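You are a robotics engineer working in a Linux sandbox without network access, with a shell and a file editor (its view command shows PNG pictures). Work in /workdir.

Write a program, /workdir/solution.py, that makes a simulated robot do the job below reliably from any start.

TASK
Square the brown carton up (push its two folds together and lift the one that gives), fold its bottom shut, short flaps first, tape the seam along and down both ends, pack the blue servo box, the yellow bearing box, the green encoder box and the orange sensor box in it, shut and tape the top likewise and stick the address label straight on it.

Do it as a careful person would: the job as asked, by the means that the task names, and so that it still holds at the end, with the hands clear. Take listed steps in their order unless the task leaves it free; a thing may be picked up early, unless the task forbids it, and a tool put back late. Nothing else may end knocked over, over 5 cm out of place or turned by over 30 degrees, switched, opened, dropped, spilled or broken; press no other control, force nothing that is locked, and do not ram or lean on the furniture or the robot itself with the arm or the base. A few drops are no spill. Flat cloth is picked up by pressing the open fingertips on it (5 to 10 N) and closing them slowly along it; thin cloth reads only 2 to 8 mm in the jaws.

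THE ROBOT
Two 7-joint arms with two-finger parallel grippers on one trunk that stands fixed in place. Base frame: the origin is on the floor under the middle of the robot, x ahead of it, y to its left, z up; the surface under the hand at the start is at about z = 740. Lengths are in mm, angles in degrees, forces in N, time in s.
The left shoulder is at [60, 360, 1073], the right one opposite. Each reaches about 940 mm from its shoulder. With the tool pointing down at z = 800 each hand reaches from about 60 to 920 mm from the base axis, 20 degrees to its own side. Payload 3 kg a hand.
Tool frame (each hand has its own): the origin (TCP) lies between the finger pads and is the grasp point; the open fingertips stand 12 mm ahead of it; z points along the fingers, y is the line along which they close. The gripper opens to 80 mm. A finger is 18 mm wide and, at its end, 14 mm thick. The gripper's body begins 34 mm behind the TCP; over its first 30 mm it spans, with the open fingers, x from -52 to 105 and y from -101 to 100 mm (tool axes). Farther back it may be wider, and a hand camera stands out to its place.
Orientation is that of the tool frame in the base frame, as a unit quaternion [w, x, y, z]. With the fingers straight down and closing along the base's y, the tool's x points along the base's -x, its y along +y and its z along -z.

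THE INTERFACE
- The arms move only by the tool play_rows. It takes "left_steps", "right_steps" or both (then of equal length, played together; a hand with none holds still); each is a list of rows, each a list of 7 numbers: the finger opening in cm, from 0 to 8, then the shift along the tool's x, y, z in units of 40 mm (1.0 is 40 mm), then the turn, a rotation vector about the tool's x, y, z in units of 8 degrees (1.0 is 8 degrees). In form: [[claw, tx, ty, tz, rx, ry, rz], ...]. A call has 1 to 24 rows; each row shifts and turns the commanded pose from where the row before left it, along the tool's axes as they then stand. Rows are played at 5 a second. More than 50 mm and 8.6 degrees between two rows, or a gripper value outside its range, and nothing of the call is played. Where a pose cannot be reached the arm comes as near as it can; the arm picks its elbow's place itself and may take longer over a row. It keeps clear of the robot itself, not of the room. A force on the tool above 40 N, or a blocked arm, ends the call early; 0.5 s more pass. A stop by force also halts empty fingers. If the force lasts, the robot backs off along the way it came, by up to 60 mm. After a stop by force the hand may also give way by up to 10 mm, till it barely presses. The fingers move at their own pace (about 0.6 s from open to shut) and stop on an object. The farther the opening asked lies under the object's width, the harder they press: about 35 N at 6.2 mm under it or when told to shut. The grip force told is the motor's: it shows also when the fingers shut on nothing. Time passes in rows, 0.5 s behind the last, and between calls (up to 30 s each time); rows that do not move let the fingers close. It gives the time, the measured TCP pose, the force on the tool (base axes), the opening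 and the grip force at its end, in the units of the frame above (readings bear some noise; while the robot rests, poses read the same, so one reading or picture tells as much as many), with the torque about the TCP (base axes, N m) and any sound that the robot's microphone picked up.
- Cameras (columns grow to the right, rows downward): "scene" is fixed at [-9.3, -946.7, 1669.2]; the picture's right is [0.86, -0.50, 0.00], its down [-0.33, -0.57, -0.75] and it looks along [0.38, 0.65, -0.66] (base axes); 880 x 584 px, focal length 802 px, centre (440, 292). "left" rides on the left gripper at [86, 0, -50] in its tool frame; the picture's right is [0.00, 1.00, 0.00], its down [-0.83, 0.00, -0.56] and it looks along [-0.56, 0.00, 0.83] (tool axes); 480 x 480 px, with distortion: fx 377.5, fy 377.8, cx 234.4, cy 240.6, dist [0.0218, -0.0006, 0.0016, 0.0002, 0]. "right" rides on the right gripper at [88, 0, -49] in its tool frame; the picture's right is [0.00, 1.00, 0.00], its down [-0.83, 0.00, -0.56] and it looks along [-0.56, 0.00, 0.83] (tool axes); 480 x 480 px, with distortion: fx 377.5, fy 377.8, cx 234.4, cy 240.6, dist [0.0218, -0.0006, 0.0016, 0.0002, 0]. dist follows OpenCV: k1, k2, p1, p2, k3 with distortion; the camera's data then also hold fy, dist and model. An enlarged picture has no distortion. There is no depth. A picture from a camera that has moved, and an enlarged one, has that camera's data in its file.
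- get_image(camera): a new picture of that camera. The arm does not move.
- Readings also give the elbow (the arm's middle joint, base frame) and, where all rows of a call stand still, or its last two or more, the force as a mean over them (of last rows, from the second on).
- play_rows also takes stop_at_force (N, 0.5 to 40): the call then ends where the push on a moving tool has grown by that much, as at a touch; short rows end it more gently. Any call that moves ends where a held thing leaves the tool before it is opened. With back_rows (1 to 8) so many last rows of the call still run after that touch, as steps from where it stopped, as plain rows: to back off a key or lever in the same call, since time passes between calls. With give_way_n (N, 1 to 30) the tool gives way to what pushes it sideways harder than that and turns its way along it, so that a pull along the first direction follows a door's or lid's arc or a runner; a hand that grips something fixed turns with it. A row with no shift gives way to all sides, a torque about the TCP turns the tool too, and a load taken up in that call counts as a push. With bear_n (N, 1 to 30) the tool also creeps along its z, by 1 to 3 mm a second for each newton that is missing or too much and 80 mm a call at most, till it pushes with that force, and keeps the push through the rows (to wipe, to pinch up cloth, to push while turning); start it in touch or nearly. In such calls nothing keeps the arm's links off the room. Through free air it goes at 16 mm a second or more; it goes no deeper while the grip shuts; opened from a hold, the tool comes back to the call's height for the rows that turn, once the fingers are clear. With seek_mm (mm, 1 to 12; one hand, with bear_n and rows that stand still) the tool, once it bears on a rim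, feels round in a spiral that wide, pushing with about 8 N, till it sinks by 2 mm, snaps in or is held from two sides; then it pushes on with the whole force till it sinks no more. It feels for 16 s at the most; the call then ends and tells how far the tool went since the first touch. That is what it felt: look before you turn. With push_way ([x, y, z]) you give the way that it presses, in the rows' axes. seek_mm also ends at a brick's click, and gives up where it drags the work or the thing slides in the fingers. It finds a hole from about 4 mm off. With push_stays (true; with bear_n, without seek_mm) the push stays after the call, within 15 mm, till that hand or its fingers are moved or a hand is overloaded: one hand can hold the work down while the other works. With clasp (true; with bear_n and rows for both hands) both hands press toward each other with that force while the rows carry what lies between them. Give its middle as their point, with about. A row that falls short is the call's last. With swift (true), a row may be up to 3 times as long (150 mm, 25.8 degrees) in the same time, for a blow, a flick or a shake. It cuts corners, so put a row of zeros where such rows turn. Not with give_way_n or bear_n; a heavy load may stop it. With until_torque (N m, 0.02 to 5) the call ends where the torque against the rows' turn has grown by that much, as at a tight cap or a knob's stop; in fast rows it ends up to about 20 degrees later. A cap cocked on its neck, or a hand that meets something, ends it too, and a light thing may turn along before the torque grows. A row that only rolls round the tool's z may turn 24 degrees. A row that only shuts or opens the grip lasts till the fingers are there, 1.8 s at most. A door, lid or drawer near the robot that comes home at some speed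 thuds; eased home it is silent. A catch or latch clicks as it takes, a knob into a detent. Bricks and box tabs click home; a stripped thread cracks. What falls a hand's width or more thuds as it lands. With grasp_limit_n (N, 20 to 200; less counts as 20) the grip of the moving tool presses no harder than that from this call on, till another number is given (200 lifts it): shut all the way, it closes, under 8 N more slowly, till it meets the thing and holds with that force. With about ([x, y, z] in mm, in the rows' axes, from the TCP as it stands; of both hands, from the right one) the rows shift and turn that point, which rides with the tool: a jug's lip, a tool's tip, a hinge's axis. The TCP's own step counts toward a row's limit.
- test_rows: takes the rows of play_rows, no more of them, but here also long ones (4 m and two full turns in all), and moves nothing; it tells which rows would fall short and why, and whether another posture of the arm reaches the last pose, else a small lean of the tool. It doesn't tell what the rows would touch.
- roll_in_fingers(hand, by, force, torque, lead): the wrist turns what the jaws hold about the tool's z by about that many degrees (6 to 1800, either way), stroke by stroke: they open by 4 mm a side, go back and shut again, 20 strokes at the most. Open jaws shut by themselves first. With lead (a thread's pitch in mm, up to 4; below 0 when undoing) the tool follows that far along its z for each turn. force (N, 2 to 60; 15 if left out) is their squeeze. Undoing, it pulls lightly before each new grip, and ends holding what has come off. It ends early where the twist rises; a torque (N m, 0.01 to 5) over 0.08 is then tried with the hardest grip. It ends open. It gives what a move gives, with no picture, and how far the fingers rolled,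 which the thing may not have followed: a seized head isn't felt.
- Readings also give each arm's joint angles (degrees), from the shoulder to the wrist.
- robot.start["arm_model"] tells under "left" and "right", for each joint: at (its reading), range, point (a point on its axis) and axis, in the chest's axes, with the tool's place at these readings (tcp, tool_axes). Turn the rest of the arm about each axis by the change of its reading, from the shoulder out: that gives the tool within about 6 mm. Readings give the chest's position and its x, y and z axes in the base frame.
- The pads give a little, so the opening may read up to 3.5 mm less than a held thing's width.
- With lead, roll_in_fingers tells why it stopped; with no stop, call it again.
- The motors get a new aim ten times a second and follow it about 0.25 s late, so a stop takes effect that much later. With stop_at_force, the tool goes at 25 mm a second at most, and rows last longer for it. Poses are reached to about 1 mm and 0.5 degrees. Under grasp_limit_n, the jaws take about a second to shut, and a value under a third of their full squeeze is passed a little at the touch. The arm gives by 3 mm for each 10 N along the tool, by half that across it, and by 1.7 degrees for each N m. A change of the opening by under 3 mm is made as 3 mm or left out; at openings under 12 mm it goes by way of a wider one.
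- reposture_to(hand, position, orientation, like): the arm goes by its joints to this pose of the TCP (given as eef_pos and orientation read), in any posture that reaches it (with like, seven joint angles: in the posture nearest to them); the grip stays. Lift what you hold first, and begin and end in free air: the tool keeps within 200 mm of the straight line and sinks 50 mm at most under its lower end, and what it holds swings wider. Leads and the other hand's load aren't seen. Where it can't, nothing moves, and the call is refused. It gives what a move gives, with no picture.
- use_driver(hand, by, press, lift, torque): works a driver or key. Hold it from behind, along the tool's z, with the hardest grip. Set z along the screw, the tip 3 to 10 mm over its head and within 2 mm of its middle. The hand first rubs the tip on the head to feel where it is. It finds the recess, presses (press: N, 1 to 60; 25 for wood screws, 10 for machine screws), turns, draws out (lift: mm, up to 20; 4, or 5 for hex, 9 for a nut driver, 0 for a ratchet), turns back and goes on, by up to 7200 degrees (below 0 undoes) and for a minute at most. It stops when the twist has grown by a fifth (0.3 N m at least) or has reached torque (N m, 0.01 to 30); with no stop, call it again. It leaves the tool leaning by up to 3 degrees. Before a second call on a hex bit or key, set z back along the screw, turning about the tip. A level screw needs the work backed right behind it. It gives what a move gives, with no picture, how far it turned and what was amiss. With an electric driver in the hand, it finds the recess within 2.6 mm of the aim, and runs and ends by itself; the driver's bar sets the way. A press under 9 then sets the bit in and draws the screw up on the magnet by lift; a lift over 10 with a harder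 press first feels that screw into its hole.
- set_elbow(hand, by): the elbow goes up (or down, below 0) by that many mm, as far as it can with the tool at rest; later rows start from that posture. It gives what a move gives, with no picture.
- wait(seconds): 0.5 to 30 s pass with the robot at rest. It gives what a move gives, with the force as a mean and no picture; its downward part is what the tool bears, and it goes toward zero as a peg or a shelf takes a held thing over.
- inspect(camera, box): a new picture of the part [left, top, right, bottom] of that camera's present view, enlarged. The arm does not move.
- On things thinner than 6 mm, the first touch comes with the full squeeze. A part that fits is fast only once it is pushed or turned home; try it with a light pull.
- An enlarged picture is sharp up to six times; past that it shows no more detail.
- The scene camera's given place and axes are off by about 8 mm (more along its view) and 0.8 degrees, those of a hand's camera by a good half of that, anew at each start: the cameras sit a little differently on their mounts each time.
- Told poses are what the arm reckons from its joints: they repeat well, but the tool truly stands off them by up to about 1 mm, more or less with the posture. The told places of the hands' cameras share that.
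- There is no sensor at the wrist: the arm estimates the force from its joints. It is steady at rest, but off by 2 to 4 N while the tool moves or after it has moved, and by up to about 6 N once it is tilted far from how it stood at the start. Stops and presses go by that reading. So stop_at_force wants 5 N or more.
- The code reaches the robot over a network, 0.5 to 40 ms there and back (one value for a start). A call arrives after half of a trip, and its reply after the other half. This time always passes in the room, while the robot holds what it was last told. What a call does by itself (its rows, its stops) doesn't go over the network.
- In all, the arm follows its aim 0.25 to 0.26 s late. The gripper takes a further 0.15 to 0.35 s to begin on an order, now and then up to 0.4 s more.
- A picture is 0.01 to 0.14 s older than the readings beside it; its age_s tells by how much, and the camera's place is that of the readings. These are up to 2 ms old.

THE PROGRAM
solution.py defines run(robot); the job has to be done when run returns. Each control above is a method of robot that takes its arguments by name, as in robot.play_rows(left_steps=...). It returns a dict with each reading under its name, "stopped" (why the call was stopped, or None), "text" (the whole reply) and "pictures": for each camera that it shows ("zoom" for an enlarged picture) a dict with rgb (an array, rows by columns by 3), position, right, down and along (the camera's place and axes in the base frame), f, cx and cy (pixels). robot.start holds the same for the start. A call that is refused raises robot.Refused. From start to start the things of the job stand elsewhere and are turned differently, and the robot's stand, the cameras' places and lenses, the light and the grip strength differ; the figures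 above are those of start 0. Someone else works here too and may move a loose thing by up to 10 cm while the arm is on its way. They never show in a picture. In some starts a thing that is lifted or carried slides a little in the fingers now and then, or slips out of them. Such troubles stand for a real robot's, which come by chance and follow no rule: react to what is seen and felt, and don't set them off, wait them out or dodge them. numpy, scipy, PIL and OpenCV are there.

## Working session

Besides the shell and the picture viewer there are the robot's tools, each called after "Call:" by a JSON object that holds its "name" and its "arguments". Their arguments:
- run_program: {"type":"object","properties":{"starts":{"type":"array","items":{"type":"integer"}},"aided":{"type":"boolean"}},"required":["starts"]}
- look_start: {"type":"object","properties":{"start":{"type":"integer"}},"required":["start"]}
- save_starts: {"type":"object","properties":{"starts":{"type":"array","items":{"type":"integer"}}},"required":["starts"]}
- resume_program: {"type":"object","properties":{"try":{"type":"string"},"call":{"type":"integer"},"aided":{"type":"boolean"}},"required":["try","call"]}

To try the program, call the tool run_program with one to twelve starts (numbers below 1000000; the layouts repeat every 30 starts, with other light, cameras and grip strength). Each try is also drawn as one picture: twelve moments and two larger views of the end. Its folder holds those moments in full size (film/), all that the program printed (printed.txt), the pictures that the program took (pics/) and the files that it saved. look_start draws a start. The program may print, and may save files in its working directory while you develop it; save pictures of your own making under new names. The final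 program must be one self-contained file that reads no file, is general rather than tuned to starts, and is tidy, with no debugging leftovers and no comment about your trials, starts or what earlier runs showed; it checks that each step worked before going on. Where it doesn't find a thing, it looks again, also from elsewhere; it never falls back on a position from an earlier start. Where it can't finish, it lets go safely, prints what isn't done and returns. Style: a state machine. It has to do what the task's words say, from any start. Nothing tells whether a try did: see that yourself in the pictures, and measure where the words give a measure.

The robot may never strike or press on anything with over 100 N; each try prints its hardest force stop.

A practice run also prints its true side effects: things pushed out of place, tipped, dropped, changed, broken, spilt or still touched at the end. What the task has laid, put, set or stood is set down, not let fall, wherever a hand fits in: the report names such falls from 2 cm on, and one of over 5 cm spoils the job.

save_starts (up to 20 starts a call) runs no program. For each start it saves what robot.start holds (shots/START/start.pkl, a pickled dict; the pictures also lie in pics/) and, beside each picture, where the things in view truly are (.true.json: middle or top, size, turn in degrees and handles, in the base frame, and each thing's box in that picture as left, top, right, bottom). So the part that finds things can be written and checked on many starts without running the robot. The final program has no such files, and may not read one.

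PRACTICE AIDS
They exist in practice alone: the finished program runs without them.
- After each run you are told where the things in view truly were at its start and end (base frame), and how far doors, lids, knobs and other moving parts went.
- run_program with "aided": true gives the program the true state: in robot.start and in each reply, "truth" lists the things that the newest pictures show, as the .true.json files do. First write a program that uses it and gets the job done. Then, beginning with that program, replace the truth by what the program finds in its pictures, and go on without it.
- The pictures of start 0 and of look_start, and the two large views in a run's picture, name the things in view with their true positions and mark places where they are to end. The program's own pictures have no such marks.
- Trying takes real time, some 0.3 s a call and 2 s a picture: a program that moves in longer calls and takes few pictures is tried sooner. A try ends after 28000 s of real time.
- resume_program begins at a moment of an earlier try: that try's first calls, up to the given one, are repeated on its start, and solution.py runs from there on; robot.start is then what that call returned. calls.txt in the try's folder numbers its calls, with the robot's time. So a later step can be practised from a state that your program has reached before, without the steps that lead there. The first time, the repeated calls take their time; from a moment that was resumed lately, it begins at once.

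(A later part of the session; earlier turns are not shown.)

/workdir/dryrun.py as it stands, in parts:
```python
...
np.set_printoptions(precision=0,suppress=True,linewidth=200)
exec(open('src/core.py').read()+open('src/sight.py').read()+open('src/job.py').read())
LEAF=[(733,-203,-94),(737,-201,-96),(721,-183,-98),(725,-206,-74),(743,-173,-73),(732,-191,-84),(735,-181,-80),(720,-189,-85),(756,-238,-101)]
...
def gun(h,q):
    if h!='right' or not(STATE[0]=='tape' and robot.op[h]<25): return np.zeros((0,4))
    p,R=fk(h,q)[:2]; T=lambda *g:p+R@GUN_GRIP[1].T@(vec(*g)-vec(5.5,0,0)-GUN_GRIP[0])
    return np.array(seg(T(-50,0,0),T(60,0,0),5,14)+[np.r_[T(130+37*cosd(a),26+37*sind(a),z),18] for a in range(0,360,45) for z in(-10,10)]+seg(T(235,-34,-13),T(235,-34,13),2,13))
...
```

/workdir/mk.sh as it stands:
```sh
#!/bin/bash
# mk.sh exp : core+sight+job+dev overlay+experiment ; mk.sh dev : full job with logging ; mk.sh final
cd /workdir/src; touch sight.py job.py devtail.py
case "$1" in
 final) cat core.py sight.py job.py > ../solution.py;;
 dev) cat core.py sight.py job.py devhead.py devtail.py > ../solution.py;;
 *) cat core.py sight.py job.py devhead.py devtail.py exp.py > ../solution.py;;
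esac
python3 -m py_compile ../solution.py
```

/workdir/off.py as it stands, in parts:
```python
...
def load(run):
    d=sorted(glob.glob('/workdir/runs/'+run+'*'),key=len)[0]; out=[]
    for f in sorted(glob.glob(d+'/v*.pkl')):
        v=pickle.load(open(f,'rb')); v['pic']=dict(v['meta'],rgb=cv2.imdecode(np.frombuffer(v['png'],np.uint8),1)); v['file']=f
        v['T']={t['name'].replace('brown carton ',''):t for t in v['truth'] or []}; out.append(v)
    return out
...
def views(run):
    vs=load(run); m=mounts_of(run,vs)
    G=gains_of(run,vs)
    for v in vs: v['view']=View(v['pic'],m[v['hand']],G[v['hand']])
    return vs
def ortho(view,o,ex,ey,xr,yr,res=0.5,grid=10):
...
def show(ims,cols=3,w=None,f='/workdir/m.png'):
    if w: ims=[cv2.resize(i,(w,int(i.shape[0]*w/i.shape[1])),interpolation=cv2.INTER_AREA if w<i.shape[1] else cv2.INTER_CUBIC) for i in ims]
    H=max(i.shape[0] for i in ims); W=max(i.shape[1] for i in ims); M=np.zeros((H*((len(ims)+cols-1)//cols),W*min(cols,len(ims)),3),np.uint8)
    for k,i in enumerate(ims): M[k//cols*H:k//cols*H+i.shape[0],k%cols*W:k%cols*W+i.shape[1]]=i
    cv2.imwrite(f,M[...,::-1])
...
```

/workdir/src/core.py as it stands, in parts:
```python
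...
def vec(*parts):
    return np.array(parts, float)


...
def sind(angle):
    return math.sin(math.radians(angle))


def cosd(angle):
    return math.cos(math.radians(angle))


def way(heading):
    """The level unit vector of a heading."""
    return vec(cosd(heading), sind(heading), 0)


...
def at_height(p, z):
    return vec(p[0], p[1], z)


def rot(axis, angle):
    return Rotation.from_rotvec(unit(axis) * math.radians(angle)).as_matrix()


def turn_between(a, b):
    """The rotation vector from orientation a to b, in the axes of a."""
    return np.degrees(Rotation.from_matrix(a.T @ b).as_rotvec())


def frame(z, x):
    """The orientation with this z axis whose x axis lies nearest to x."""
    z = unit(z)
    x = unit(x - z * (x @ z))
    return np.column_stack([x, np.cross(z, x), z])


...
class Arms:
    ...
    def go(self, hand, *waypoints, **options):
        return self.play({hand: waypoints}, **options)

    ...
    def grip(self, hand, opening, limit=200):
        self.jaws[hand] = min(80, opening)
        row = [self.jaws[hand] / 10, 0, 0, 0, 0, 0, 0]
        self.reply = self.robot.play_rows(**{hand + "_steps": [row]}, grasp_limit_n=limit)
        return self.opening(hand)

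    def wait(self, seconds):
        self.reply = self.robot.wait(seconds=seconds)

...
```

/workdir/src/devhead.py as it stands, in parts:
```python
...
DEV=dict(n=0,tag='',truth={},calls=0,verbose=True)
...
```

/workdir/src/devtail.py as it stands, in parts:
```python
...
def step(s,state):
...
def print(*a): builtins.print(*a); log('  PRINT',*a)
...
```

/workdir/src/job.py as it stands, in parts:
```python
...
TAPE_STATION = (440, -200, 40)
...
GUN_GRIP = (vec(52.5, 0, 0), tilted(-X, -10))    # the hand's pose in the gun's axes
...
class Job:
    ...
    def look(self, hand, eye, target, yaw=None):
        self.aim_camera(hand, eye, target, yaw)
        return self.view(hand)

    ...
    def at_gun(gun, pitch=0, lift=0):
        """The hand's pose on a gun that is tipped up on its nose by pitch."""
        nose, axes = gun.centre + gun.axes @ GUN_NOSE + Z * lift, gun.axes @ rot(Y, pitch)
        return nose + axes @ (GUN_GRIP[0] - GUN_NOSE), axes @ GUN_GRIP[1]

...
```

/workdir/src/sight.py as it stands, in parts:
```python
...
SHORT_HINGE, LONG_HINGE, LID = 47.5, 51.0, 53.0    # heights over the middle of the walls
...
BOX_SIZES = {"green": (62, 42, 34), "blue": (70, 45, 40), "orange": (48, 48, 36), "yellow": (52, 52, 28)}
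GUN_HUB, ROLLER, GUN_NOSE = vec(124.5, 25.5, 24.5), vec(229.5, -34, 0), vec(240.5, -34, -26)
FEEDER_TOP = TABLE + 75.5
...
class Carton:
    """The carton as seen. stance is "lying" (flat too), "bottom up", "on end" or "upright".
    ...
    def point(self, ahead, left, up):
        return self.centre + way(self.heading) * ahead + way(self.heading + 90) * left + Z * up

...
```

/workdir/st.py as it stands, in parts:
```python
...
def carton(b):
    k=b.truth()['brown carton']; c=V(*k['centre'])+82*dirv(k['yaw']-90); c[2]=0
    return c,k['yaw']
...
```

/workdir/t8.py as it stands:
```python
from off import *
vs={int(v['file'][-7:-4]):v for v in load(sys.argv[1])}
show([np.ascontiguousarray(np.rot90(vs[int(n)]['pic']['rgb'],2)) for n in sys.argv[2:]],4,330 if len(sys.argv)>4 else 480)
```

```bash
cd /workdir; sed -n 80,200p dryrun.py; cat off.py; grep -n "==\|GUN\|PRINT" runs/074_start45/log.txt | tail -40; python3 t8.py 074_start45 28 29 30 31 32 33
```

```text
def grip(s,h,op,**k):
    robot.held={'take_gun':21,'pick_box':WIDTH[0]}.get(STATE[0],0)*(op==0)
    return _grip(s,h,op,**k)
Arms.grip=grip
WIDTH=[0]; _grips=Job.grips
def grips(s,b):
    g=_grips(s,b); WIDTH[0]=g[0][2]; builtins.print('   grip',[n for n in b if b[n] is g[0][0]],'side %.0f width %.0f room %.0f'%g[0][1:]); return g
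Job.grips=grips
_down=Job.set_box_down
def set_down(s,pose):
    _down(s,pose); n=[n for n in BOXES if tuple(BOX_SIZES[n])==tuple(s.box[0].size)][0]; BOXES[n]=replace(BOXES[n],centre=pose[0]-Z*(BOX_SIZES[n][2]/2-BOX_DEPTH))
Job.set_box_down=set_down
if __name__=='__main__':
    if os.environ.get('FROM'):
        exec(os.environ['FROM'])
    else: job.run()
    print('t=%d'%robot.t)
# offline helpers: load the program's parts and dumped views
import pickle,glob,sys,os,time
import numpy as np, cv2
np.set_printoptions(precision=1,suppress=True,linewidth=200)
exec(open('/workdir/src/core.py').read()+open('/workdir/src/sight.py').read(),globals())
def load(run):
    d=sorted(glob.glob('/workdir/runs/'+run+'*'),key=len)[0]; out=[]
    for f in sorted(glob.glob(d+'/v*.pkl')):
        v=pickle.load(open(f,'rb')); v['pic']=dict(v['meta'],rgb=cv2.imdecode(np.frombuffer(v['png'],np.uint8),1)); v['file']=f
        v['T']={t['name'].replace('brown carton ',''):t for t in v['truth'] or []}; out.append(v)
    return out
def mounts_of(run,vs=None):
    d=sorted(glob.glob('/workdir/runs/'+run+'*'),key=len)[0]; f='/workdir/cal/%s.pkl'%(os.path.basename(d) if os.path.exists(d+'/v001.pkl') else d.split('_')[-1])
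    if not os.path.exists(f):
        os.makedirs('/workdir/cal',exist_ok=True)
        pickle.dump(mount_errors([(v['hand'],View(v['pic'])) for v in (vs or load(run)) if v['tag']=='calib'][:8],FEEDER_TOP)[0],open(f,'wb'))
    return pickle.load(open(f,'rb'))
def gains_of(run,vs):
    d=sorted(glob.glob('/workdir/runs/'+run+'*'),key=len)[0]; f='/workdir/cal/g%s.pkl'%(os.path.basename(d) if os.path.exists(d+'/v001.pkl') else d.split('_')[-1])
    if not os.path.exists(f): pickle.dump({h:colour_gains([View(v['pic']) for v in vs if v['tag']=='calib' and v['hand']==h]) for h in HANDS},open(f,'wb'))
    return pickle.load(open(f,'rb'))
def views(run):
    vs=load(run); m=mounts_of(run,vs)
    G=gains_of(run,vs)
    for v in vs: v['view']=View(v['pic'],m[v['hand']],G[v['hand']])
    return vs
def ortho(view,o,ex,ey,xr,yr,res=0.5,grid=10):
    xs=np.arange(xr[0],xr[1],res); ys=np.arange(yr[1],yr[0],-res)
    P=np.array(o,float)+xs[None,:,None]*np.array(ex,float)+ys[:,None,None]*np.array(ey,float)
    uv=view.project(P).astype(np.float32); im=cv2.remap(view.rgb,uv[...,0],uv[...,1],cv2.INTER_CUBIC)
    if grid:
        ov=im.copy()
        for g in range(int(np.ceil(xr[0]/grid))*grid,int(xr[1]),grid):
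            c=int(round((g-xr[0])/res)); cv2.line(ov,(c,0),(c,im.shape[0]),(0,255,255) if g%50==0 else (255,255,255),1)
        for g in range(int(np.ceil(yr[0]/grid))*grid,int(yr[1]),grid):
            c=int(round((yr[1]-g)/res)); cv2.line(ov,(0,c),(im.shape[1],c),(0,255,255) if g%50==0 else (255,255,255),1)
        im=cv2.addWeighted(ov,.3,im,.7,0)
        for g in range(int(np.ceil(xr[0]/50))*50,int(xr[1]),50): cv2.putText(im,str(g),(int((g-xr[0])/res),12),0,.45,(255,255,0),1)
        for g in range(int(np.ceil(yr[0]/50))*50,int(yr[1]),50): cv2.putText(im,str(g),(0,int((yr[1]-g)/res)),0,.45,(255,255,0),1)
    return im
def show(ims,cols=3,w=None,f='/workdir/m.png'):
    if w: ims=[cv2.resize(i,(w,int(i.shape[0]*w/i.shape[1])),interpolation=cv2.INTER_AREA if w<i.shape[1] else cv2.INTER_CUBIC) for i in ims]
    H=max(i.shape[0] for i in ims); W=max(i.shape[1] for i in ims); M=np.zeros((H*((len(ims)+cols-1)//cols),W*min(cols,len(ims)),3),np.uint8)
    for k,i in enumerate(ims): M[k//cols*H:k//cols*H+i.shape[0],k%cols*W:k%cols*W+i.shape[1]]=i
    cv2.imwrite(f,M[...,::-1])
def cases(pat):
    for d in sorted(glob.glob('/workdir/runs/'+pat+'*')):
        name=os.path.basename(d); cs=sorted(glob.glob(d+'/c[0-9]*.pkl'))
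        if not cs: continue
        vs={int(v['file'][-7:-4]):v for v in views(name)}
        for f in cs:
            c=pickle.load(open(f,'rb'))
            yield name+'/'+f[-7:-4],[vs[i]['view'] for i in c['views']],[Carton(**g) for g in c['guesses']],c['truth'] and Carton(**c['truth'])
def fmt(c): return c and '%s %.1f %.1f h%.1f s%.0f %s'%(c.stance,c.x,c.y,c.heading,c.shear,np.round(c.flaps).astype(int).tolist())
def draw(view,shape,edges=True,zoom=1):
    O=Outlines(view); im=view.rgb.copy()
    if edges: im[O.distance.min(0)==0]=(255,255,255)
    im=cv2.resize(im,None,fx=zoom,fy=zoom,interpolation=cv2.INTER_NEAREST if edges else cv2.INTER_CUBIC)
    P,T=seen_edges(shape,view.eye,6); S=O.support(P,T,1.5)
    for (u,v),s in zip((view.project(P)+.5)*zoom-.5,S): cv2.circle(im,(int(round(u)),int(round(v))),1,(0,255,0) if s>.4 else (255,0,0),-1)
    return np.ascontiguousarray(np.rot90(im,2))
205:== #22 recover t=377 call 177 cpu 55
210:== #23 survey t=386 call 183 cpu 55
216:== #24 take_gun t=394 call 187 cpu 59
221:  GUN v45 None  | true (array([ 541.8, -412.5,  767. ]), -71.0, 176)
226:  GUN v47 None  | true (array([ 541.8, -412.5,  767. ]), -71.0, 176)
231:  GUN v49 None  | true (array([ 541.8, -412.5,  767. ]), -71.0, 176)
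232:  PRINT take_gun: the tape gun is not to be seen
233:== #25 recover t=430 call 206 cpu 63
238:== #26 survey t=440 call 212 cpu 63
244:== #27 take_gun t=447 call 216 cpu 67
249:  GUN v53 None  | true (array([ 541.8, -412.5,  767. ]), -71.0, 176)
254:  GUN v55 None  | true (array([ 541.8, -412.5,  767. ]), -71.0, 176)
259:  GUN v57 None  | true (array([ 541.8, -412.5,  767. ]), -71.0, 176)
260:  PRINT take_gun: the tape gun is not to be seen
261:== #28 recover t=484 call 235 cpu 71
266:== #29 survey t=494 call 241 cpu 71
272:== #30 take_gun t=501 call 245 cpu 76
277:  GUN v61 None  | true (array([ 541.8, -412.5,  767. ]), -71.0, 176)
282:  GUN v63 None  | true (array([ 541.8, -412.5,  767. ]), -71.0, 176)
287:  GUN v65 None  | true (array([ 541.8, -412.5,  767. ]), -71.0, 176)
288:  PRINT take_gun: the tape gun is not to be seen
289:== #31 recover t=539 call 264 cpu 80
294:== #32 survey t=548 call 270 cpu 81
300:== #33 take_gun t=556 call 274 cpu 86
305:  GUN v69 None  | true (array([ 541.8, -412.5,  767. ]), -71.0, 176)
310:  GUN v71 None  | true (array([ 541.8, -412.5,  767. ]), -71.0, 176)
315:  GUN v73 None  | true (array([ 541.8, -412.5,  767. ]), -71.0, 176)
316:  PRINT take_gun: the tape gun is not to be seen
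317:== #34 recover t=594 call 293 cpu 90
322:== #35 survey t=604 call 299 cpu 90
328:== #36 take_gun t=611 call 303 cpu 97
333:  GUN v77 None  | true (array([ 541.8, -412.5,  767. ]), -71.0, 176)
338:  GUN v79 None  | true (array([ 541.8, -412.5,  767. ]), -71.0, 176)
343:  GUN v81 None  | true (array([ 541.8, -412.5,  767. ]), -71.0, 176)
344:  PRINT take_gun: the tape gun is not to be seen
345:== #37 recover t=652 call 322 cpu 103
350:== #38 survey t=662 call 328 cpu 103
356:  PRINT Gave up at 'take_gun'. Not done: shutting and taping the bottom, packing the green box, packing the blue box, packing the orange box, packing the yellow box, shutting and taping the top, the label.
357:== #39 recover t=669 call 332 cpu 109
362:== #40 withdraw t=684 call 339 cpu 109
```

View /workdir/m.png

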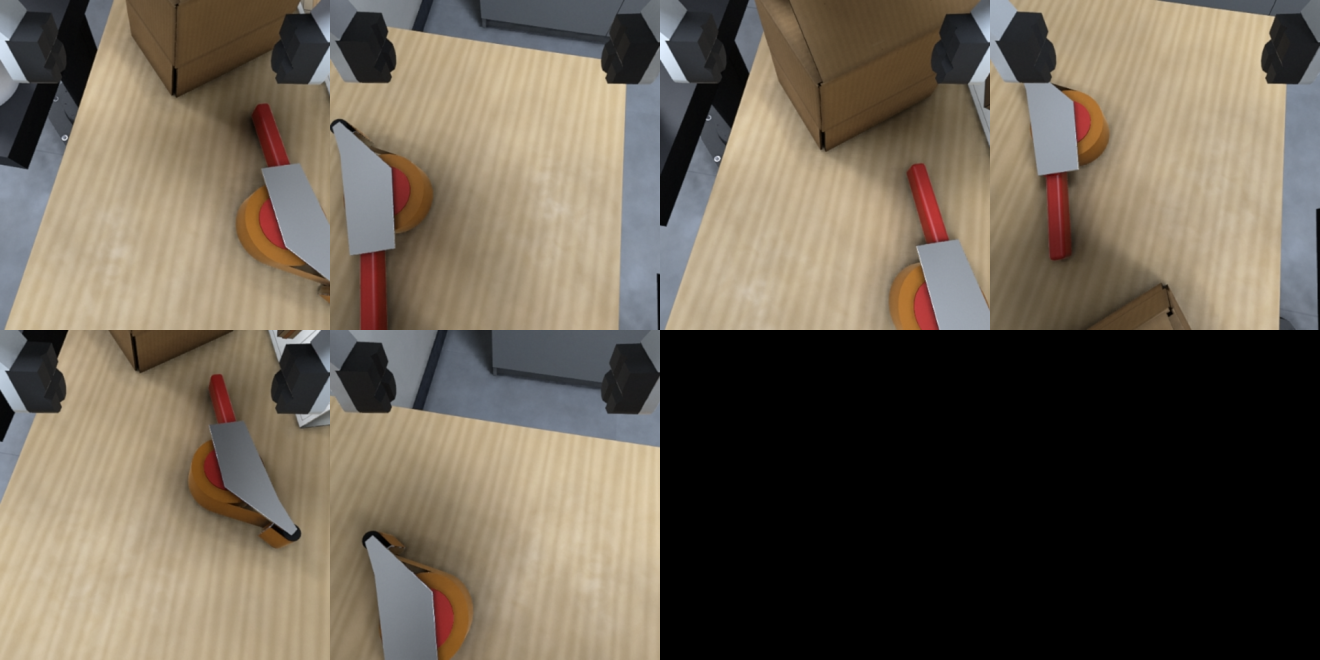

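```bash
cd /workdir; cat > g1.py <<'E'
from off import *
vs={int(v['file'][-7:-4]):v for v in views('074_start45')}
t=vs[32]['T'].get('red tape gun'); print(t)
print(vs[1]['T'].get('red tape gun'), [v['T'].get('red tape gun') for v in vs.values() if 'red tape gun' in v['T']][0])
c=vec(*t['centre']); u=way(t['yaw']); w=-way(t['yaw']+90)
o=c-88*u-17.5*w
ims=[ortho(vs[n]['view'],at_height(o,z),u,w,(-80,270),(-70,100),0.55) for n,z in ((32,796),(31,796),(29,796),(28,796),(30,781),(32,781))]
show(ims,2)
E
python3 g1.py; python3 - <<'E'
import pickle,glob,json
for s in range(0,30,3):
    for f in glob.glob('/workdir/shots/%d/pics/*scene*.true.json'%s):
        T=json.load(open(f)); T=T if isinstance(T,list) else T.get('things',T)
        for t in T:
            if 'gun' in t['name']: print(s,{k:t[k] for k in t if k in('centre','yaw','size')})
E
```

```text
{'name': 'red tape gun', 'centre': [587.0, -490.0, 767.0], 'size': [307.0, 125.0, 58.0], 'yaw': -71.0, 'tilt': 176, 'foot_top_z': [727.0, 808.0], 'handles': [[573.0, -396.0, 761.0]]}
{'name': 'red tape gun', 'centre': [461.0, -525.0, 769.0], 'size': [307.0, 125.0, 58.0], 'yaw': -13.0, 'tilt': 0, 'foot_top_z': [740.0, 798.0], 'handles': [[366.0, -520.0, 769.0]]} {'name': 'red tape gun', 'centre': [461.0, -525.0, 769.0], 'size': [307.0, 125.0, 58.0], 'yaw': -13.0, 'tilt': 0, 'foot_top_z': [740.0, 798.0], 'handles': [[366.0, -520.0, 769.0]]}
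0 {'centre': [435.0, -515.0, 769.0], 'size': [307.0, 125.0, 58.0], 'yaw': -2.0}
6 {'centre': [436.0, -563.0, 769.0], 'size': [307.0, 125.0, 58.0], 'yaw': 21.0}
```

View /workdir/m.png

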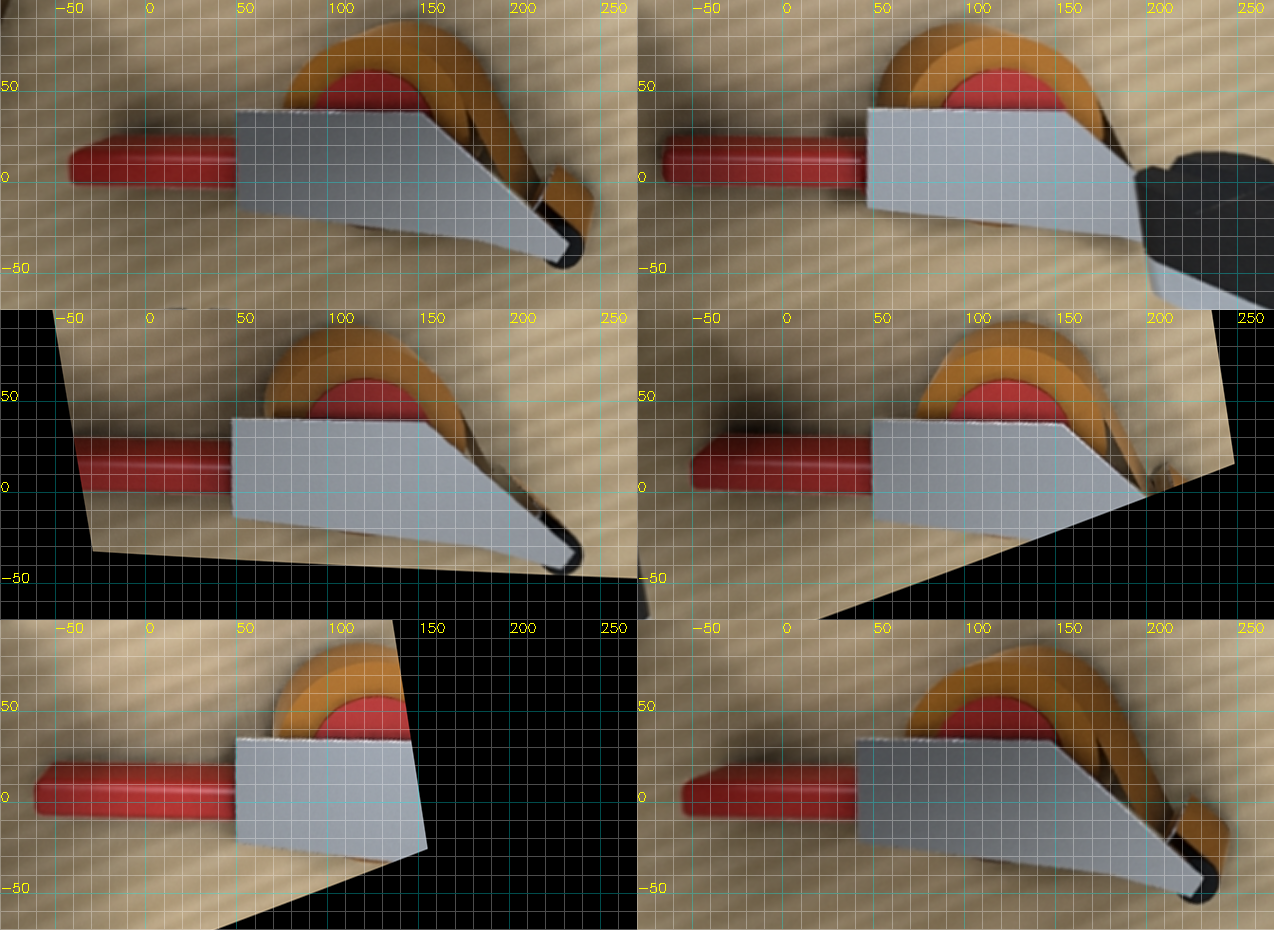

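```bash
cd /workdir; python3 - <<'E'
from off import *
vs={int(v['file'][-7:-4]):v for v in load('062_start3')}
for n in range(38,46):
    if n in vs: print(n,vs[n]['tag'],vs[n]['T'].get('red tape gun'))
v44={int(v['file'][-7:-4]):v for v in load('072_start44')}
print([ (n,v44[n]['tag']) for n in range(30,44)], v44[40]['T'].get('red tape gun'))
show([np.ascontiguousarray(np.rot90(v['pic']['rgb'],2)) for v in (vs[41],vs[42],vs[43],v44[36],v44[37],v44[38],v44[39],v44[40])],4,330)
E
grep -n "left the tool" runs/*/log.txt | cut -c1-150 | awk -F: '{print $1}' | uniq -c | tail -40; grep -B3 -h "PRINT.*gun.*left the tool\|PRINT tape.*left the tool" runs/*/log.txt | grep -v "^--" | cut -c1-170 | tail -50
```

```text
38 inhand {'name': 'red tape gun', 'centre': [651.0, -194.0, 1182.0], 'size': [307.0, 125.0, 58.0], 'yaw': 35.0, 'tilt': 89, 'foot_top_z': [1020.0, 1344.0], 'handles': [[625.0, -214.0, 1271.0]]}
39 inhand {'name': 'red tape gun', 'centre': [651.0, -194.0, 1182.0], 'size': [307.0, 125.0, 58.0], 'yaw': 35.0, 'tilt': 89, 'foot_top_z': [1020.0, 1344.0], 'handles': [[625.0, -214.0, 1271.0]]}
40 take_gun {'name': 'red tape gun', 'centre': [459.0, -542.0, 769.0], 'size': [307.0, 125.0, 58.0], 'yaw': 10.0, 'tilt': 0, 'foot_top_z': [740.0, 798.0], 'handles': [[370.0, -575.0, 769.0]]}
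41 take_gun {'name': 'red tape gun', 'centre': [468.0, -413.0, 789.0], 'size': [307.0, 125.0, 58.0], 'yaw': -47.0, 'tilt': 90, 'foot_top_z': [676.0, 903.0], 'handles': [[405.0, -345.0, 772.0]]}
42 take_gun {'name': 'red tape gun', 'centre': [468.0, -413.0, 789.0], 'size': [307.0, 125.0, 58.0], 'yaw': -47.0, 'tilt': 90, 'foot_top_z': [676.0, 903.0], 'handles': [[405.0, -345.0, 772.0]]}
43 take_gun {'name': 'red tape gun', 'centre': [468.0, -413.0, 789.0], 'size': [307.0, 125.0, 58.0], 'yaw': -47.0, 'tilt': 90, 'foot_top_z': [676.0, 903.0], 'handles': [[405.0, -345.0, 772.0]]}
44 take_gun {'name': 'red tape gun', 'centre': [468.0, -413.0, 789.0], 'size': [307.0, 125.0, 58.0], 'yaw': -47.0, 'tilt': 90, 'foot_top_z': [676.0, 903.0], 'handles': [[405.0, -345.0, 772.0]]}
45 take_gun {'name': 'red tape gun', 'centre': [468.0, -413.0, 789.0], 'size': [307.0, 125.0, 58.0], 'yaw': -47.0, 'tilt': 90, 'foot_top_z': [676.0, 903.0], 'handles': [[405.0, -345.0, 772.0]]}
[(30, 'survey'), (31, 'take_gun'), (32, 'take_gun'), (33, 'take_gun'), (34, 'survey'), (35, 'survey'), (36, 'take_gun'), (37, 'take_gun'), (38, 'take_gun'), (39, 'take_gun'), (40, 'take_gun'), (41, 'take_gun'), (42, 'survey'), (43, 'survey')] {'name': 'red tape gun', 'centre': [541.0, -464.0, 767.0], 'size': [307.0, 125.0, 58.0], 'yaw': -61.0, 'tilt': 176, 'foot_top_z': [727.0, 808.0], 'handles': [[510.0, -374.0, 761.0]]}
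      3 runs/058_start4/log.txt
      9 runs/060_start3/log.txt
      8 runs/062_start3/log.txt
      3 runs/065_start22/log.txt
      3 runs/066_start26/log.txt
      3 runs/066_start3/log.txt
      6 runs/066_start34/log.txt
      6 runs/071_start22/log.txt
      3 runs/071_start34/log.txt
      3 runs/072_start39/log.txt
      3 runs/072_start43/log.txt
      3 runs/072_start44/log.txt
      3 runs/074_start45/log.txt
      3 runs/074_start46/log.txt
      6 runs/074_start51/log.txt
  ?? stopped in row 5 (right hand) the held thing left the tool; the commanded pose is now the measured one
  stopped: stopped in row 5 (right hand): the held thing left the tool; the commanded pose is now the measured one
248.9 take_gun:1076 r [ 447 -547  840] e [0. 0. 0.] F [ 1.5 -0.6  0.5] op 0.0 q [-19, 11, -5, 143, -10, 37, -25]
  PRINT take_gun: stopped in row 5 (right hand): the held thing left the tool; the commanded pose is now the measured one
  ?? stopped in row 7 (right hand) the held thing left the tool; the commanded pose is now the measured one
  stopped: stopped in row 7 (right hand): the held thing left the tool; the commanded pose is now the measured one
1197.2 take_gun:1076 r [ 468 -545  871] e [0. 0. 0.] F [2.2 1.5 1.6] op 0.0 q [-15, 13, -6, 132, -13, 56, -21]
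  PRINT take_gun: stopped in row 7 (right hand): the held thing left the tool; the commanded pose is now the measured one
  ?? stopped in row 5 (right hand) the held thing left the tool; the commanded pose is now the measured one
  stopped: stopped in row 5 (right hand): the held thing left the tool; the commanded pose is now the measured one
246.6 take_gun:1076 r [ 449 -547  842] e [0. 0. 0.] F [ 0.9 -1.1  1.4] op 0.0 q [-18, 11, -5, 142, -10, 38, -25]
  PRINT take_gun: stopped in row 5 (right hand): the held thing left the tool; the commanded pose is now the measured one
  ?? stopped in row 10 (right hand) the held thing left the tool; the commanded pose is now the measured one
  stopped: stopped in row 10 (right hand): the held thing left the tool; the commanded pose is now the measured one
459.4 take_gun:1077 r [ 543 -545 1119] e [0. 0. 0.] F [2.9 0.7 1.6] op 0.0 q [-13, 24, 0, 80, -20, 122, -26]
  PRINT take_gun: stopped in row 10 (right hand): the held thing left the tool; the commanded pose is now the measured one
  ?? stopped in row 8 (right hand) the held thing left the tool; the commanded pose is now the measured one
  stopped: stopped in row 8 (right hand): the held thing left the tool; the commanded pose is now the measured one
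444.9 take_gun:1149 r [ 529 -596 1062] e [0. 0. 0.] F [ 1.2 -0.7  1.7] op 0.0 q [-52, 37, 38, 76, -16, 124, 8]
  PRINT take_gun: stopped in row 8 (right hand): the held thing left the tool; the commanded pose is now the measured one
  ?? stopped in row 8 (right hand) the held thing left the tool; the commanded pose is now the measured one
  stopped: stopped in row 8 (right hand): the held thing left the tool; the commanded pose is now the measured one
268.6 take_gun:1149 r [ 537 -560 1076] e [0. 0. 0.] F [-2.8 -1.   3.9] op 0.0 q [-43, 32, 30, 78, -15, 124, 1]
  PRINT take_gun: stopped in row 8 (right hand): the held thing left the tool; the commanded pose is now the measured one
  ?? stopped in row 5 (right hand) the held thing left the tool; the commanded pose is now the measured one
  stopped: stopped in row 5 (right hand): the held thing left the tool; the commanded pose is now the measured one
266.5 take_gun:1148 r [ 440 -548  833] e [0. 0. 0.] F [ 0.1  0.1 -0.2] op 0.0 q [-15, 10, -10, 146, -9, 32, -31]
  PRINT take_gun: stopped in row 5 (right hand): the held thing left the tool; the commanded pose is now the measured one
```

View /workdir/m.png

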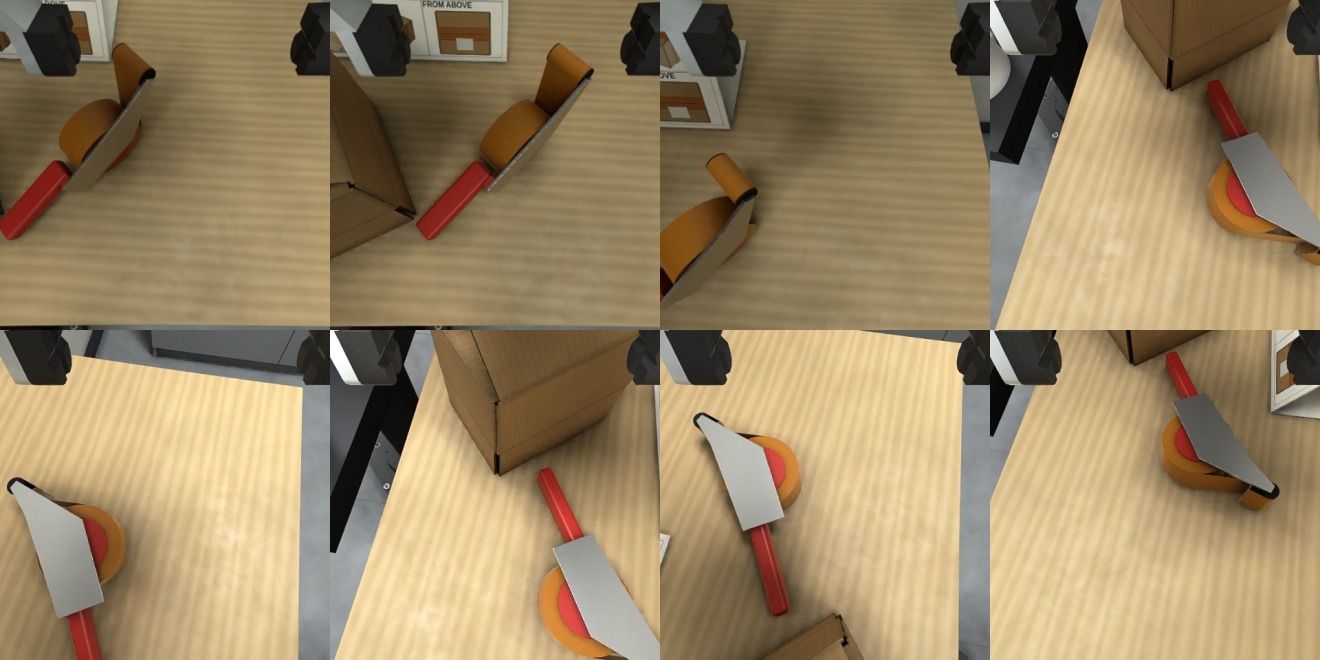

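```bash
cd /workdir; python3 - <<'E'
import re
s=open('src/job.py').read()
s=s.replace('''        """The hand's pose on a gun that is tipped up on its nose by pitch."""
        nose, axes = gun.centre + gun.axes @ GUN_NOSE + Z * lift, gun.axes @ rot(Y, pitch)
''','''        """The hand's pose on a gun that is tipped up on its nose by pitch, with the roll straight behind the nose."""
        nose, axes = gun.centre + gun.axes @ GUN_NOSE + Z * lift, gun.axes @ rot(way(68), pitch)
''')
open('src/job.py','w').write(s)
s=open('src/sight.py').read()
s=s.replace("vec(240.5, -34, -26)","vec(240, -38, -26)")
open('src/sight.py','w').write(s)
E
python3 - <<'E'
import pickle
L=pickle.load(open('/workdir/layouts.pkl','rb'))
print(type(L)); 
for k in (L if isinstance(L,dict) else range(len(L))):
    T=L[k]
    g=[t for t in (T.values() if isinstance(T,dict) else T) if 'gun' in t['name']]
    print(k,g and (g[0]['centre'][:2],g[0]['yaw']),end='; ')
E
for g in 440,-535,5 461,-525,-20 430,-620,22 467,-500,-10; do echo G=$g; GUN=$g python3 dryrun.py take_gun,return_gun 2>&1 | grep -v "^==" | head -14 | tail -11; done
```

```text
<class 'dict'>
0 ([435.0, -515.0], -2.0); 1 ([425.0, -512.0], 3.0); 2 []; 3 []; 4 []; 5 []; 6 ([436.0, -563.0], 21.0); 7 ([439.0, -541.0], 16.0); 8 []; 9 []; 10 []; 11 []; 12 []; 13 []; 14 []; 15 []; 16 []; 17 []; 18 []; 19 []; 20 ([453.0, -515.0], -8.0); 21 []; 22 []; 23 ([458.0, -512.0], 3.0); 24 []; 25 []; 26 []; 27 []; 28 []; 29 []; G=440,-535,5
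  aim_camera:799 r [ 437. -545. 1068.] q [-29, -16, -2, 135, 12, 72, 44] 
  take_gun:1139 Sr [ 406. -556.  989.] q [-64, -27, 34, 157, 32, 42, -59] 
  take_gun:1140 r [ 406. -556.  819.] q [-63, 10, 33, 161, 9, 3, -46] 
  take_gun:1142 r [ 406. -556.  809.] q [-60, 12, 29, 160, 7, 1, -45] 
  take_gun:1143 r [ 406. -556.  769.] q [-51, 21, 19, 158, 6, -6, -44] gun=3
  take_gun:1148 r [ 518. -590.  919.] q [-31, 37, 7, 89, -6, 105, -25] gun=3
  take_gun:1149 r [ 518. -590. 1119.] q [-30, 29, 7, 73, -5, 130, -27] 
  return_gun:1154 r [ 518. -590.  939.] q [-18, 36, -9, 88, 1, 107, -31] 
  return_gun:1155 r [ 518. -590.  920.] q [-18, 37, -9, 89, 1, 105, -31] 
  return_gun:1156 r [ 406. -556.  770.] q [-48, 21, 23, 155, 40, -5, -71] gun=3
  return_gun:1159 r [ 443. -567. 1040.] q [-13, -5, -15, 126, -1, 80, -31] gun=3
G=461,-525,-20
  aim_camera:799 r [ 437. -545. 1068.] q [-29, -16, -2, 135, 12, 72, 44] 
  take_gun:1139 Sr [ 422. -529.  989.] q [-68, -31, 46, 157, 36, 41, -31] 
  take_gun:1140 r [ 422. -529.  819.] q [-62, 12, 26, 158, -46, 3, 29] 
  take_gun:1142 r [ 422. -529.  809.] q [-56, 14, 19, 156, -53, 2, 35] 
  take_gun:1143 r [ 422. -529.  769.] q [-32, 23, -7, 150, -73, -6, 56] gun=-11
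  take_gun:1148 r [ 508. -607.  919.] q [-69, 46, 45, 91, -10, 103, 4] gun=-11
  take_gun:1149 r [ 508. -607. 1119.] q [-68, 35, 48, 76, -1, 125, 7] 
  return_gun:1154 r [ 508. -607.  939.] q [-22, 35, -15, 90, 16, 107, -18] 
  return_gun:1155 r [ 508. -607.  920.] q [-22, 37, -14, 90, 16, 105, -19] 
  return_gun:1156 r [ 422. -529.  770.] q [-32, 21, 15, 156, 41, -8, -39] gun=-10
  return_gun:1159 r [ 450. -555. 1040.] q [-4, -6, -25, 128, 6, 77, -10] gun=-10
G=430,-620,22
  aim_camera:799 r [ 437. -545. 1068.] q [-29, -16, -2, 135, 12, 72, 44] 
  take_gun:1139 Sr [ 404. -650.  989.] q [-66, -13, 24, 146, 21, 43, -79] 
  take_gun:1140 r [ 404. -650.  819.] q [-64, 15, 23, 149, 15, 14, -79] 
  take_gun:1142 r [ 404. -650.  809.] q [-63, 16, 22, 149, 14, 12, -78] 
  take_gun:1143 r [ 404. -650.  769.] q [-61, 24, 19, 147, 13, 6, -79] gun=3
  take_gun:1148 r [ 520. -650.  919.] q [-25, 40, -1, 84, -16, 104, -43] gun=3
  take_gun:1149 r [ 520. -650. 1119.] q [-23, 32, -2, 68, -19, 127, -50] 
  return_gun:1154 r [ 520. -650.  939.] q [-20, 39, -7, 84, -14, 105, -45] 
  return_gun:1155 r [ 520. -650.  920.] q [-20, 40, -7, 84, -13, 104, -45] 
  return_gun:1156 r [ 404. -650.  770.] q [-54, 23, 15, 146, 26, 7, -88] gun=4
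  return_gun:1159 r [ 442. -650. 1040.] q [-28, 2, -6, 119, -8, 79, -52] gun=4
G=467,-500,-10
  aim_camera:799 r [ 437. -545. 1068.] q [-29, -16, -2, 135, 12, 72, 44] 
  take_gun:1139 Sr [ 429. -511.  989.] q [-64, -31, 44, 157, 36, 41, -39] 
  take_gun:1140 r [ 429. -511.  819.] q [-55, 11, 24, 160, -32, 1, 10] 
  take_gun:1142 r [ 429. -511.  809.] q [-48, 13, 17, 159, -36, 0, 13] 
  take_gun:1143 r [ 429. -511.  769.] q [-28, 21, -4, 156, -39, -8, 17] gun=-11
  take_gun:1148 r [ 528. -573.  919.] q [-58, 44, 39, 89, -10, 105, -2] gun=-11
  take_gun:1149 r [ 528. -573. 1119.] q [-57, 34, 40, 73, -2, 128, 0] 
  return_gun:1154 r [ 528. -573.  939.] q [-19, 36, -11, 88, 12, 107, -21] 
  return_gun:1155 r [ 528. -573.  920.] q [-19, 37, -11, 89, 12, 105, -21] 
  return_gun:1156 r [ 429. -511.  770.] q [-33, 21, 17, 156, 38, -8, -45] gun=-10
  return_gun:1159 r [ 461. -531. 1040.] q [-4, -5, -21, 127, 4, 78, -15] gun=-10
```

```bash
cd /workdir; cat > src/exp.py <<'E'
def experiment(job,state):
    job.step('calibrate'); a=job.arms
    job.carton=Carton('bottom up',*TAPE_STATION); lid=job.carton.point(0,0,LID); toward,left=-way(40),way(130)
    def rolling(along, up, lean, aside=0):
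        shaft = -Z * cosd(lean) - toward * sind(lean)
        axes = frame(-left, shaft)
        return lid + toward * along + Z * up - left * aside + axes @ (GUN_GRIP[0] - ROLLER), axes @ GUN_GRIP[1]
    clear=rolling(-140,110,10,130)
    for h,f in ((200,0),(120,0),(50,0),(200,0),(200,.15),(200,.3),(200,.5)):
        if job.step('take_gun')!='tape': break
        g=job.gun_home
        a.go('right',job.at_gun(g,60,200),job.at_gun(g,60,h),step=30)
        if f:
            p,r=a.aim['right']; a.go('right',(p+(clear[0]-p)*f,r@Rotation.from_rotvec(np.radians(turn_between(r,clear[1]))*f).as_matrix()))
        a.grip('right',27); job.holding=None; a.wait(2)
        job.step('recover'); job.look('right',vec(450,-560,1150),vec(480,-520,770),100)
        t=DEV['truth'].get('red tape gun'); print('DROP',h,f,t and (t['centre'],t['yaw'],t['tilt']))
E
./mk.sh exp
```

```text
(no output)
```

Call:
{"name": "run_program", "arguments": {"starts": [0,6,15], "aided": true}}

```text
start 0: the program ran to its end; ended at 172 s after 89 calls; force stops 0; side effects: none; picture: runs/075_start0/film.png
truly, at the start (base frame, mm): blue servo box middle [451.0, 172.0, 769.0], turned -107.0 degrees; brown carton inside top [358.0, -162.0, 823.0], turned -86.0 degrees; yellow bearing box middle [423.0, 81.0, 763.0], turned -107.0 degrees; green encoder box middle [368.0, 197.0, 766.0], turned -107.0 degrees; orange sensor box middle [341.0, 106.0, 767.0], turned -107.0 degrees; address label middle [556.0, 138.0, 815.0], turned -76.0 degrees; label feeder middle [600.0, 149.0, 777.0], turned -76.0 degrees; picking board middle [391.0, 143.0, 744.0], turned -107.0 degrees; brown carton back top flap middle [506.0, -312.0, 751.0], turned to 0.0 degrees (shut 90.0,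 open 0.0); brown carton right top flap middle [504.0, -342.0, 745.0], turned to -0.0 degrees (shut 90.0, open 0.0); brown carton back wall middle [415.0, -318.0, 751.0], turned to 178.0 degrees (shut 90.0, open 0.0); brown carton right wall middle [417.0, -349.0, 745.0], turned to 2.0 degrees (shut 90.0, open 0.0); carton leaflet middle [782.0, -169.0, 873.0], turned -86.0 degrees; red tape gun middle [435.0, -515.0, 769.0], turned -2.0 degrees; brown carton front top flap middle [494.0, -152.0, 742.0], turned to 0.0 degrees (shut 90.0, open 0.0); brown carton left top flap middle [488.0, -122.0, 748.0], turned to 0.0 degrees (shut 90.0, open 0.0)
truly, at the end (base frame, mm): brown carton middle [392.0, -127.0, 742.0], turned -85.0 degrees; blue servo box middle [451.0, 172.0, 769.0], turned -107.0 degrees; brown carton inside top [348.0, -131.0, 824.0], turned -85.0 degrees; yellow bearing box middle [423.0, 81.0, 763.0], turned -107.0 degrees; green encoder box middle [368.0, 197.0, 766.0], turned -107.0 degrees; orange sensor box middle [341.0, 106.0, 767.0], turned -107.0 degrees; address label middle [556.0, 138.0, 815.0], turned -76.0 degrees; red tape gun middle [429.0, -611.0, 789.0], turned -32.0 degrees; green hose plug middle [406.0, 492.0, 756.0], turned 0.0 degrees; blue hose plug middle [365.0, 492.0, 756.0], turned 0.0 degrees; red hose plug middle [447.0, 492.0, 756.0], turned 0.0 degrees; hose board middle [380.0, 720.0, 744.0], turned -90.0 degrees; air test panel middle [563.0, 720.0, 761.0], turned -90.0 degrees
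truly, parts that move: brown carton back top flap turns from 90 (shut) to 0 (open) degrees: 0 at the start, 0 to 0.4 on the way, 0.4 at the end; brown carton right top flap turns from 90 (shut) to 0 (open) degrees: -0 at the start, -0 to -0 on the way, 0 at the end; brown carton back wall turns from 90 (shut) to 0 (open) degrees: 178 at the start, 178 to 178 on the way, 178 at the end; brown carton right wall turns from 90 (shut) to 0 (open) degrees: 2 at the start, 2 to 2 on the way, 2 at the end; brown carton front top flap turns from 90 (shut) to 0 (open) degrees: 0 at the start, 0 to 0 on the way, 0 at the end; brown carton left top flap turns from 90 (shut) to 0 (open) degrees: 0 at the start, 0 to 0 on the way, 0 at the end; brown carton back bottom flap turns from 90 (shut) to 0 (open) degrees: 0 at the start, 0 to 0.4 on the way, 0.4 at the end; brown carton right bottom flap turns from 90 (shut) to 0 (open) degrees: -0 at the start, -0 to -0 on the way, 0 at the end
DROP 200 0 ([353.0, -421.0, 776.0], -81.0, 3)
DROP 120 0 ([429.0, -611.0, 789.0], -32.0, 90)
take_gun: the tape gun is not to be seen

start 6: the program ran to its end; ended at 70 s after 33 calls; force stops 0; side effects: none; picture: runs/075_start6/film.png
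truly, at the start (base frame, mm): blue servo box middle [423.0, 151.0, 769.0], turned -94.0 degrees; brown carton inside top [347.0, -171.0, 823.0], turned -99.0 degrees; yellow bearing box middle [416.0, 56.0, 763.0], turned -94.0 degrees; green encoder box middle [338.0, 157.0, 766.0], turned -94.0 degrees; orange sensor box middle [330.0, 63.0, 767.0], turned -94.0 degrees; address label middle [529.0, 131.0, 815.0], turned -106.0 degrees; brown carton back top flap middle [456.0, -350.0, 751.0], turned to 0.0 degrees (shut 90.0, open 0.0); brown carton right top flap middle [447.0, -379.0, 745.0], turned to -0.0 degrees (shut 90.0, open 0.0); label feeder middle [573.0, 119.0, 777.0], turned -106.0 degrees; brown carton front top flap middle [481.0, -192.0, 742.0], turned to 0.0 degrees (shut 90.0, open 0.0); carton leaflet middle [770.0, -220.0, 873.0], turned -83.0 degrees; brown carton back wall middle [366.0, -336.0, 751.0], turned to 178.0 degrees (shut 90.0, open 0.0); brown carton left top flap middle [482.0, -162.0, 748.0], turned to 0.0 degrees (shut 90.0, open 0.0); brown carton right wall middle [361.0, -366.0, 745.0], turned to 2.0 degrees (shut 90.0, open 0.0); red tape gun middle [436.0, -563.0, 769.0], turned 21.0 degrees; brown carton left wall middle [396.0, -148.0, 748.0], turned to 2.0 degrees (shut 90.0, open 0.0)
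truly, at the end (base frame, mm): blue servo box middle [423.0, 151.0, 769.0], turned -94.0 degrees; brown carton inside top [347.0, -171.0, 823.0], turned -99.0 degrees; yellow bearing box middle [416.0, 56.0, 763.0], turned -94.0 degrees; green encoder box middle [338.0, 157.0, 766.0], turned -94.0 degrees; orange sensor box middle [330.0, 63.0, 767.0], turned -94.0 degrees; address label middle [529.0, 131.0, 815.0], turned -106.0 degrees; red tape gun middle [454.0, -593.0, 769.0], turned 22.0 degrees; brown carton right top flap middle [447.0, -379.0, 745.0], turned to -0.0 degrees (shut 90.0, open 0.0); brown carton back top flap middle [456.0, -350.0, 751.0], turned to 0.0 degrees (shut 90.0, open 0.0); brown carton right wall middle [361.0, -366.0, 745.0], turned to 2.0 degrees (shut 90.0, open 0.0); brown carton back wall middle [366.0, -336.0, 751.0], turned to 178.0 degrees (shut 90.0, open 0.0); brown carton right bottom flap middle [275.0, -352.0, 745.0], turned to -0.0 degrees (shut 90.0, open 0.0); brown carton back bottom flap middle [276.0, -321.0, 751.0], turned to 0.0 degrees (shut 90.0, open 0.0); green hose plug middle [406.0, 492.0, 756.0], turned 0.0 degrees; blue hose plug middle [365.0, 492.0, 756.0], turned 0.0 degrees; red hose plug middle [447.0, 492.0, 756.0], turned 0.0 degrees
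truly, parts that move: brown carton back top flap turns from 90 (shut) to 0 (open) degrees: 0 at the start, 0 to 0 on the way, 0 at the end; brown carton right top flap turns from 90 (shut) to 0 (open) degrees: -0 at the start, -0 to -0 on the way, -0 at the end; brown carton front top flap turns from 90 (shut) to 0 (open) degrees: 0 at the start, 0 to 0 on the way, 0 at the end; brown carton back wall turns from 90 (shut) to 0 (open) degrees: 178 at the start, 178 to 178 on the way, 178 at the end; brown carton left top flap turns from 90 (shut) to 0 (open) degrees: 0 at the start, 0 to 0 on the way, 0 at the end; brown carton right wall turns from 90 (shut) to 0 (open) degrees: 2 at the start, 2 to 2 on the way, 2 at the end; brown carton left wall turns from 90 (shut) to 0 (open) degrees: 2 at the start, 2 to 2 on the way, 2 at the end; brown carton right bottom flap turns from 90 (shut) to 0 (open) degrees: -0 at the start, -0 to -0 on the way, -0 at the end
take_gun: stopped in row 8 (right hand): the held thing left the tool; the commanded pose is now the measured one

start 15: the program ran to its end; ended at 123 s after 63 calls; force stops 0; side effects: none; picture: runs/075_start15/film.png
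truly, at the start (base frame, mm): blue servo box middle [444.0, 180.0, 769.0], turned -89.0 degrees; brown carton inside top [385.0, -119.0, 823.0], turned -90.0 degrees; yellow bearing box middle [444.0, 85.0, 763.0], turned -89.0 degrees; green encoder box middle [358.0, 179.0, 766.0], turned -89.0 degrees; orange sensor box middle [358.0, 84.0, 767.0], turned -89.0 degrees; address label middle [539.0, 134.0, 815.0], turned -79.0 degrees; label feeder middle [584.0, 143.0, 777.0], turned -79.0 degrees; brown carton back top flap middle [521.0, -279.0, 751.0], turned to 0.0 degrees (shut 90.0, open 0.0); brown carton back wall middle [429.0, -279.0, 751.0], turned to 178.0 degrees (shut 90.0, open 0.0); brown carton right top flap middle [517.0, -309.0, 745.0], turned to -0.0 degrees (shut 90.0, open 0.0); brown carton right wall middle [429.0, -309.0, 745.0], turned to 2.0 degrees (shut 90.0, open 0.0); brown carton front top flap middle [521.0, -119.0, 742.0], turned to 0.0 degrees (shut 90.0, open 0.0); brown carton left top flap middle [517.0, -89.0, 748.0], turned to 0.0 degrees (shut 90.0, open 0.0); brown carton left wall middle [430.0, -89.0, 748.0], turned to 2.0 degrees (shut 90.0, open 0.0); carton leaflet middle [743.0, -173.0, 873.0], turned -73.0 degrees; brown carton back bottom flap middle [338.0, -279.0, 751.0], turned to 0.0 degrees (shut 90.0, open 0.0)
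truly, at the end (base frame, mm): brown carton middle [430.0, -119.0, 742.0], turned -90.0 degrees; blue servo box middle [444.0, 180.0, 769.0], turned -89.0 degrees; brown carton inside top [385.0, -119.0, 823.0], turned -90.0 degrees; yellow bearing box middle [444.0, 85.0, 763.0], turned -89.0 degrees; green encoder box middle [358.0, 179.0, 766.0], turned -89.0 degrees; orange sensor box middle [358.0, 84.0, 767.0], turned -89.0 degrees; address label middle [539.0, 134.0, 815.0], turned -79.0 degrees; red tape gun middle [427.0, -496.0, 789.0], turned -30.0 degrees; green hose plug middle [406.0, 492.0, 756.0], turned 0.0 degrees; blue hose plug middle [365.0, 492.0, 756.0], turned 0.0 degrees; red hose plug middle [447.0, 492.0, 756.0], turned 0.0 degrees; hose board middle [380.0, 720.0, 744.0], turned -90.0 degrees; air test panel middle [563.0, 720.0, 761.0], turned -90.0 degrees
truly, parts that move: brown carton back top flap turns from 90 (shut) to 0 (open) degrees: 0 at the start, 0 to 0 on the way, 0 at the end; brown carton back wall turns from 90 (shut) to 0 (open) degrees: 178 at the start, 178 to 178 on the way, 178 at the end; brown carton right top flap turns from 90 (shut) to 0 (open) degrees: -0 at the start, -0 to -0 on the way, -0 at the end; brown carton right wall turns from 90 (shut) to 0 (open) degrees: 2 at the start, 2 to 2 on the way, 2 at the end; brown carton front top flap turns from 90 (shut) to 0 (open) degrees: 0 at the start, 0 to 0 on the way, 0 at the end; brown carton left top flap turns from 90 (shut) to 0 (open) degrees: 0 at the start, 0 to 0 on the way, 0 at the end; brown carton left wall turns from 90 (shut) to 0 (open) degrees: 2 at the start, 2 to 2 on the way, 2 at the end; brown carton back bottom flap turns from 90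 (shut) to 0 (open) degrees: 0 at the start, 0 to 0 on the way, 0 at the end
DROP 200 0 ([427.0, -496.0, 789.0], -30.0, 90)
take_gun: the tape gun is not to be seen
```

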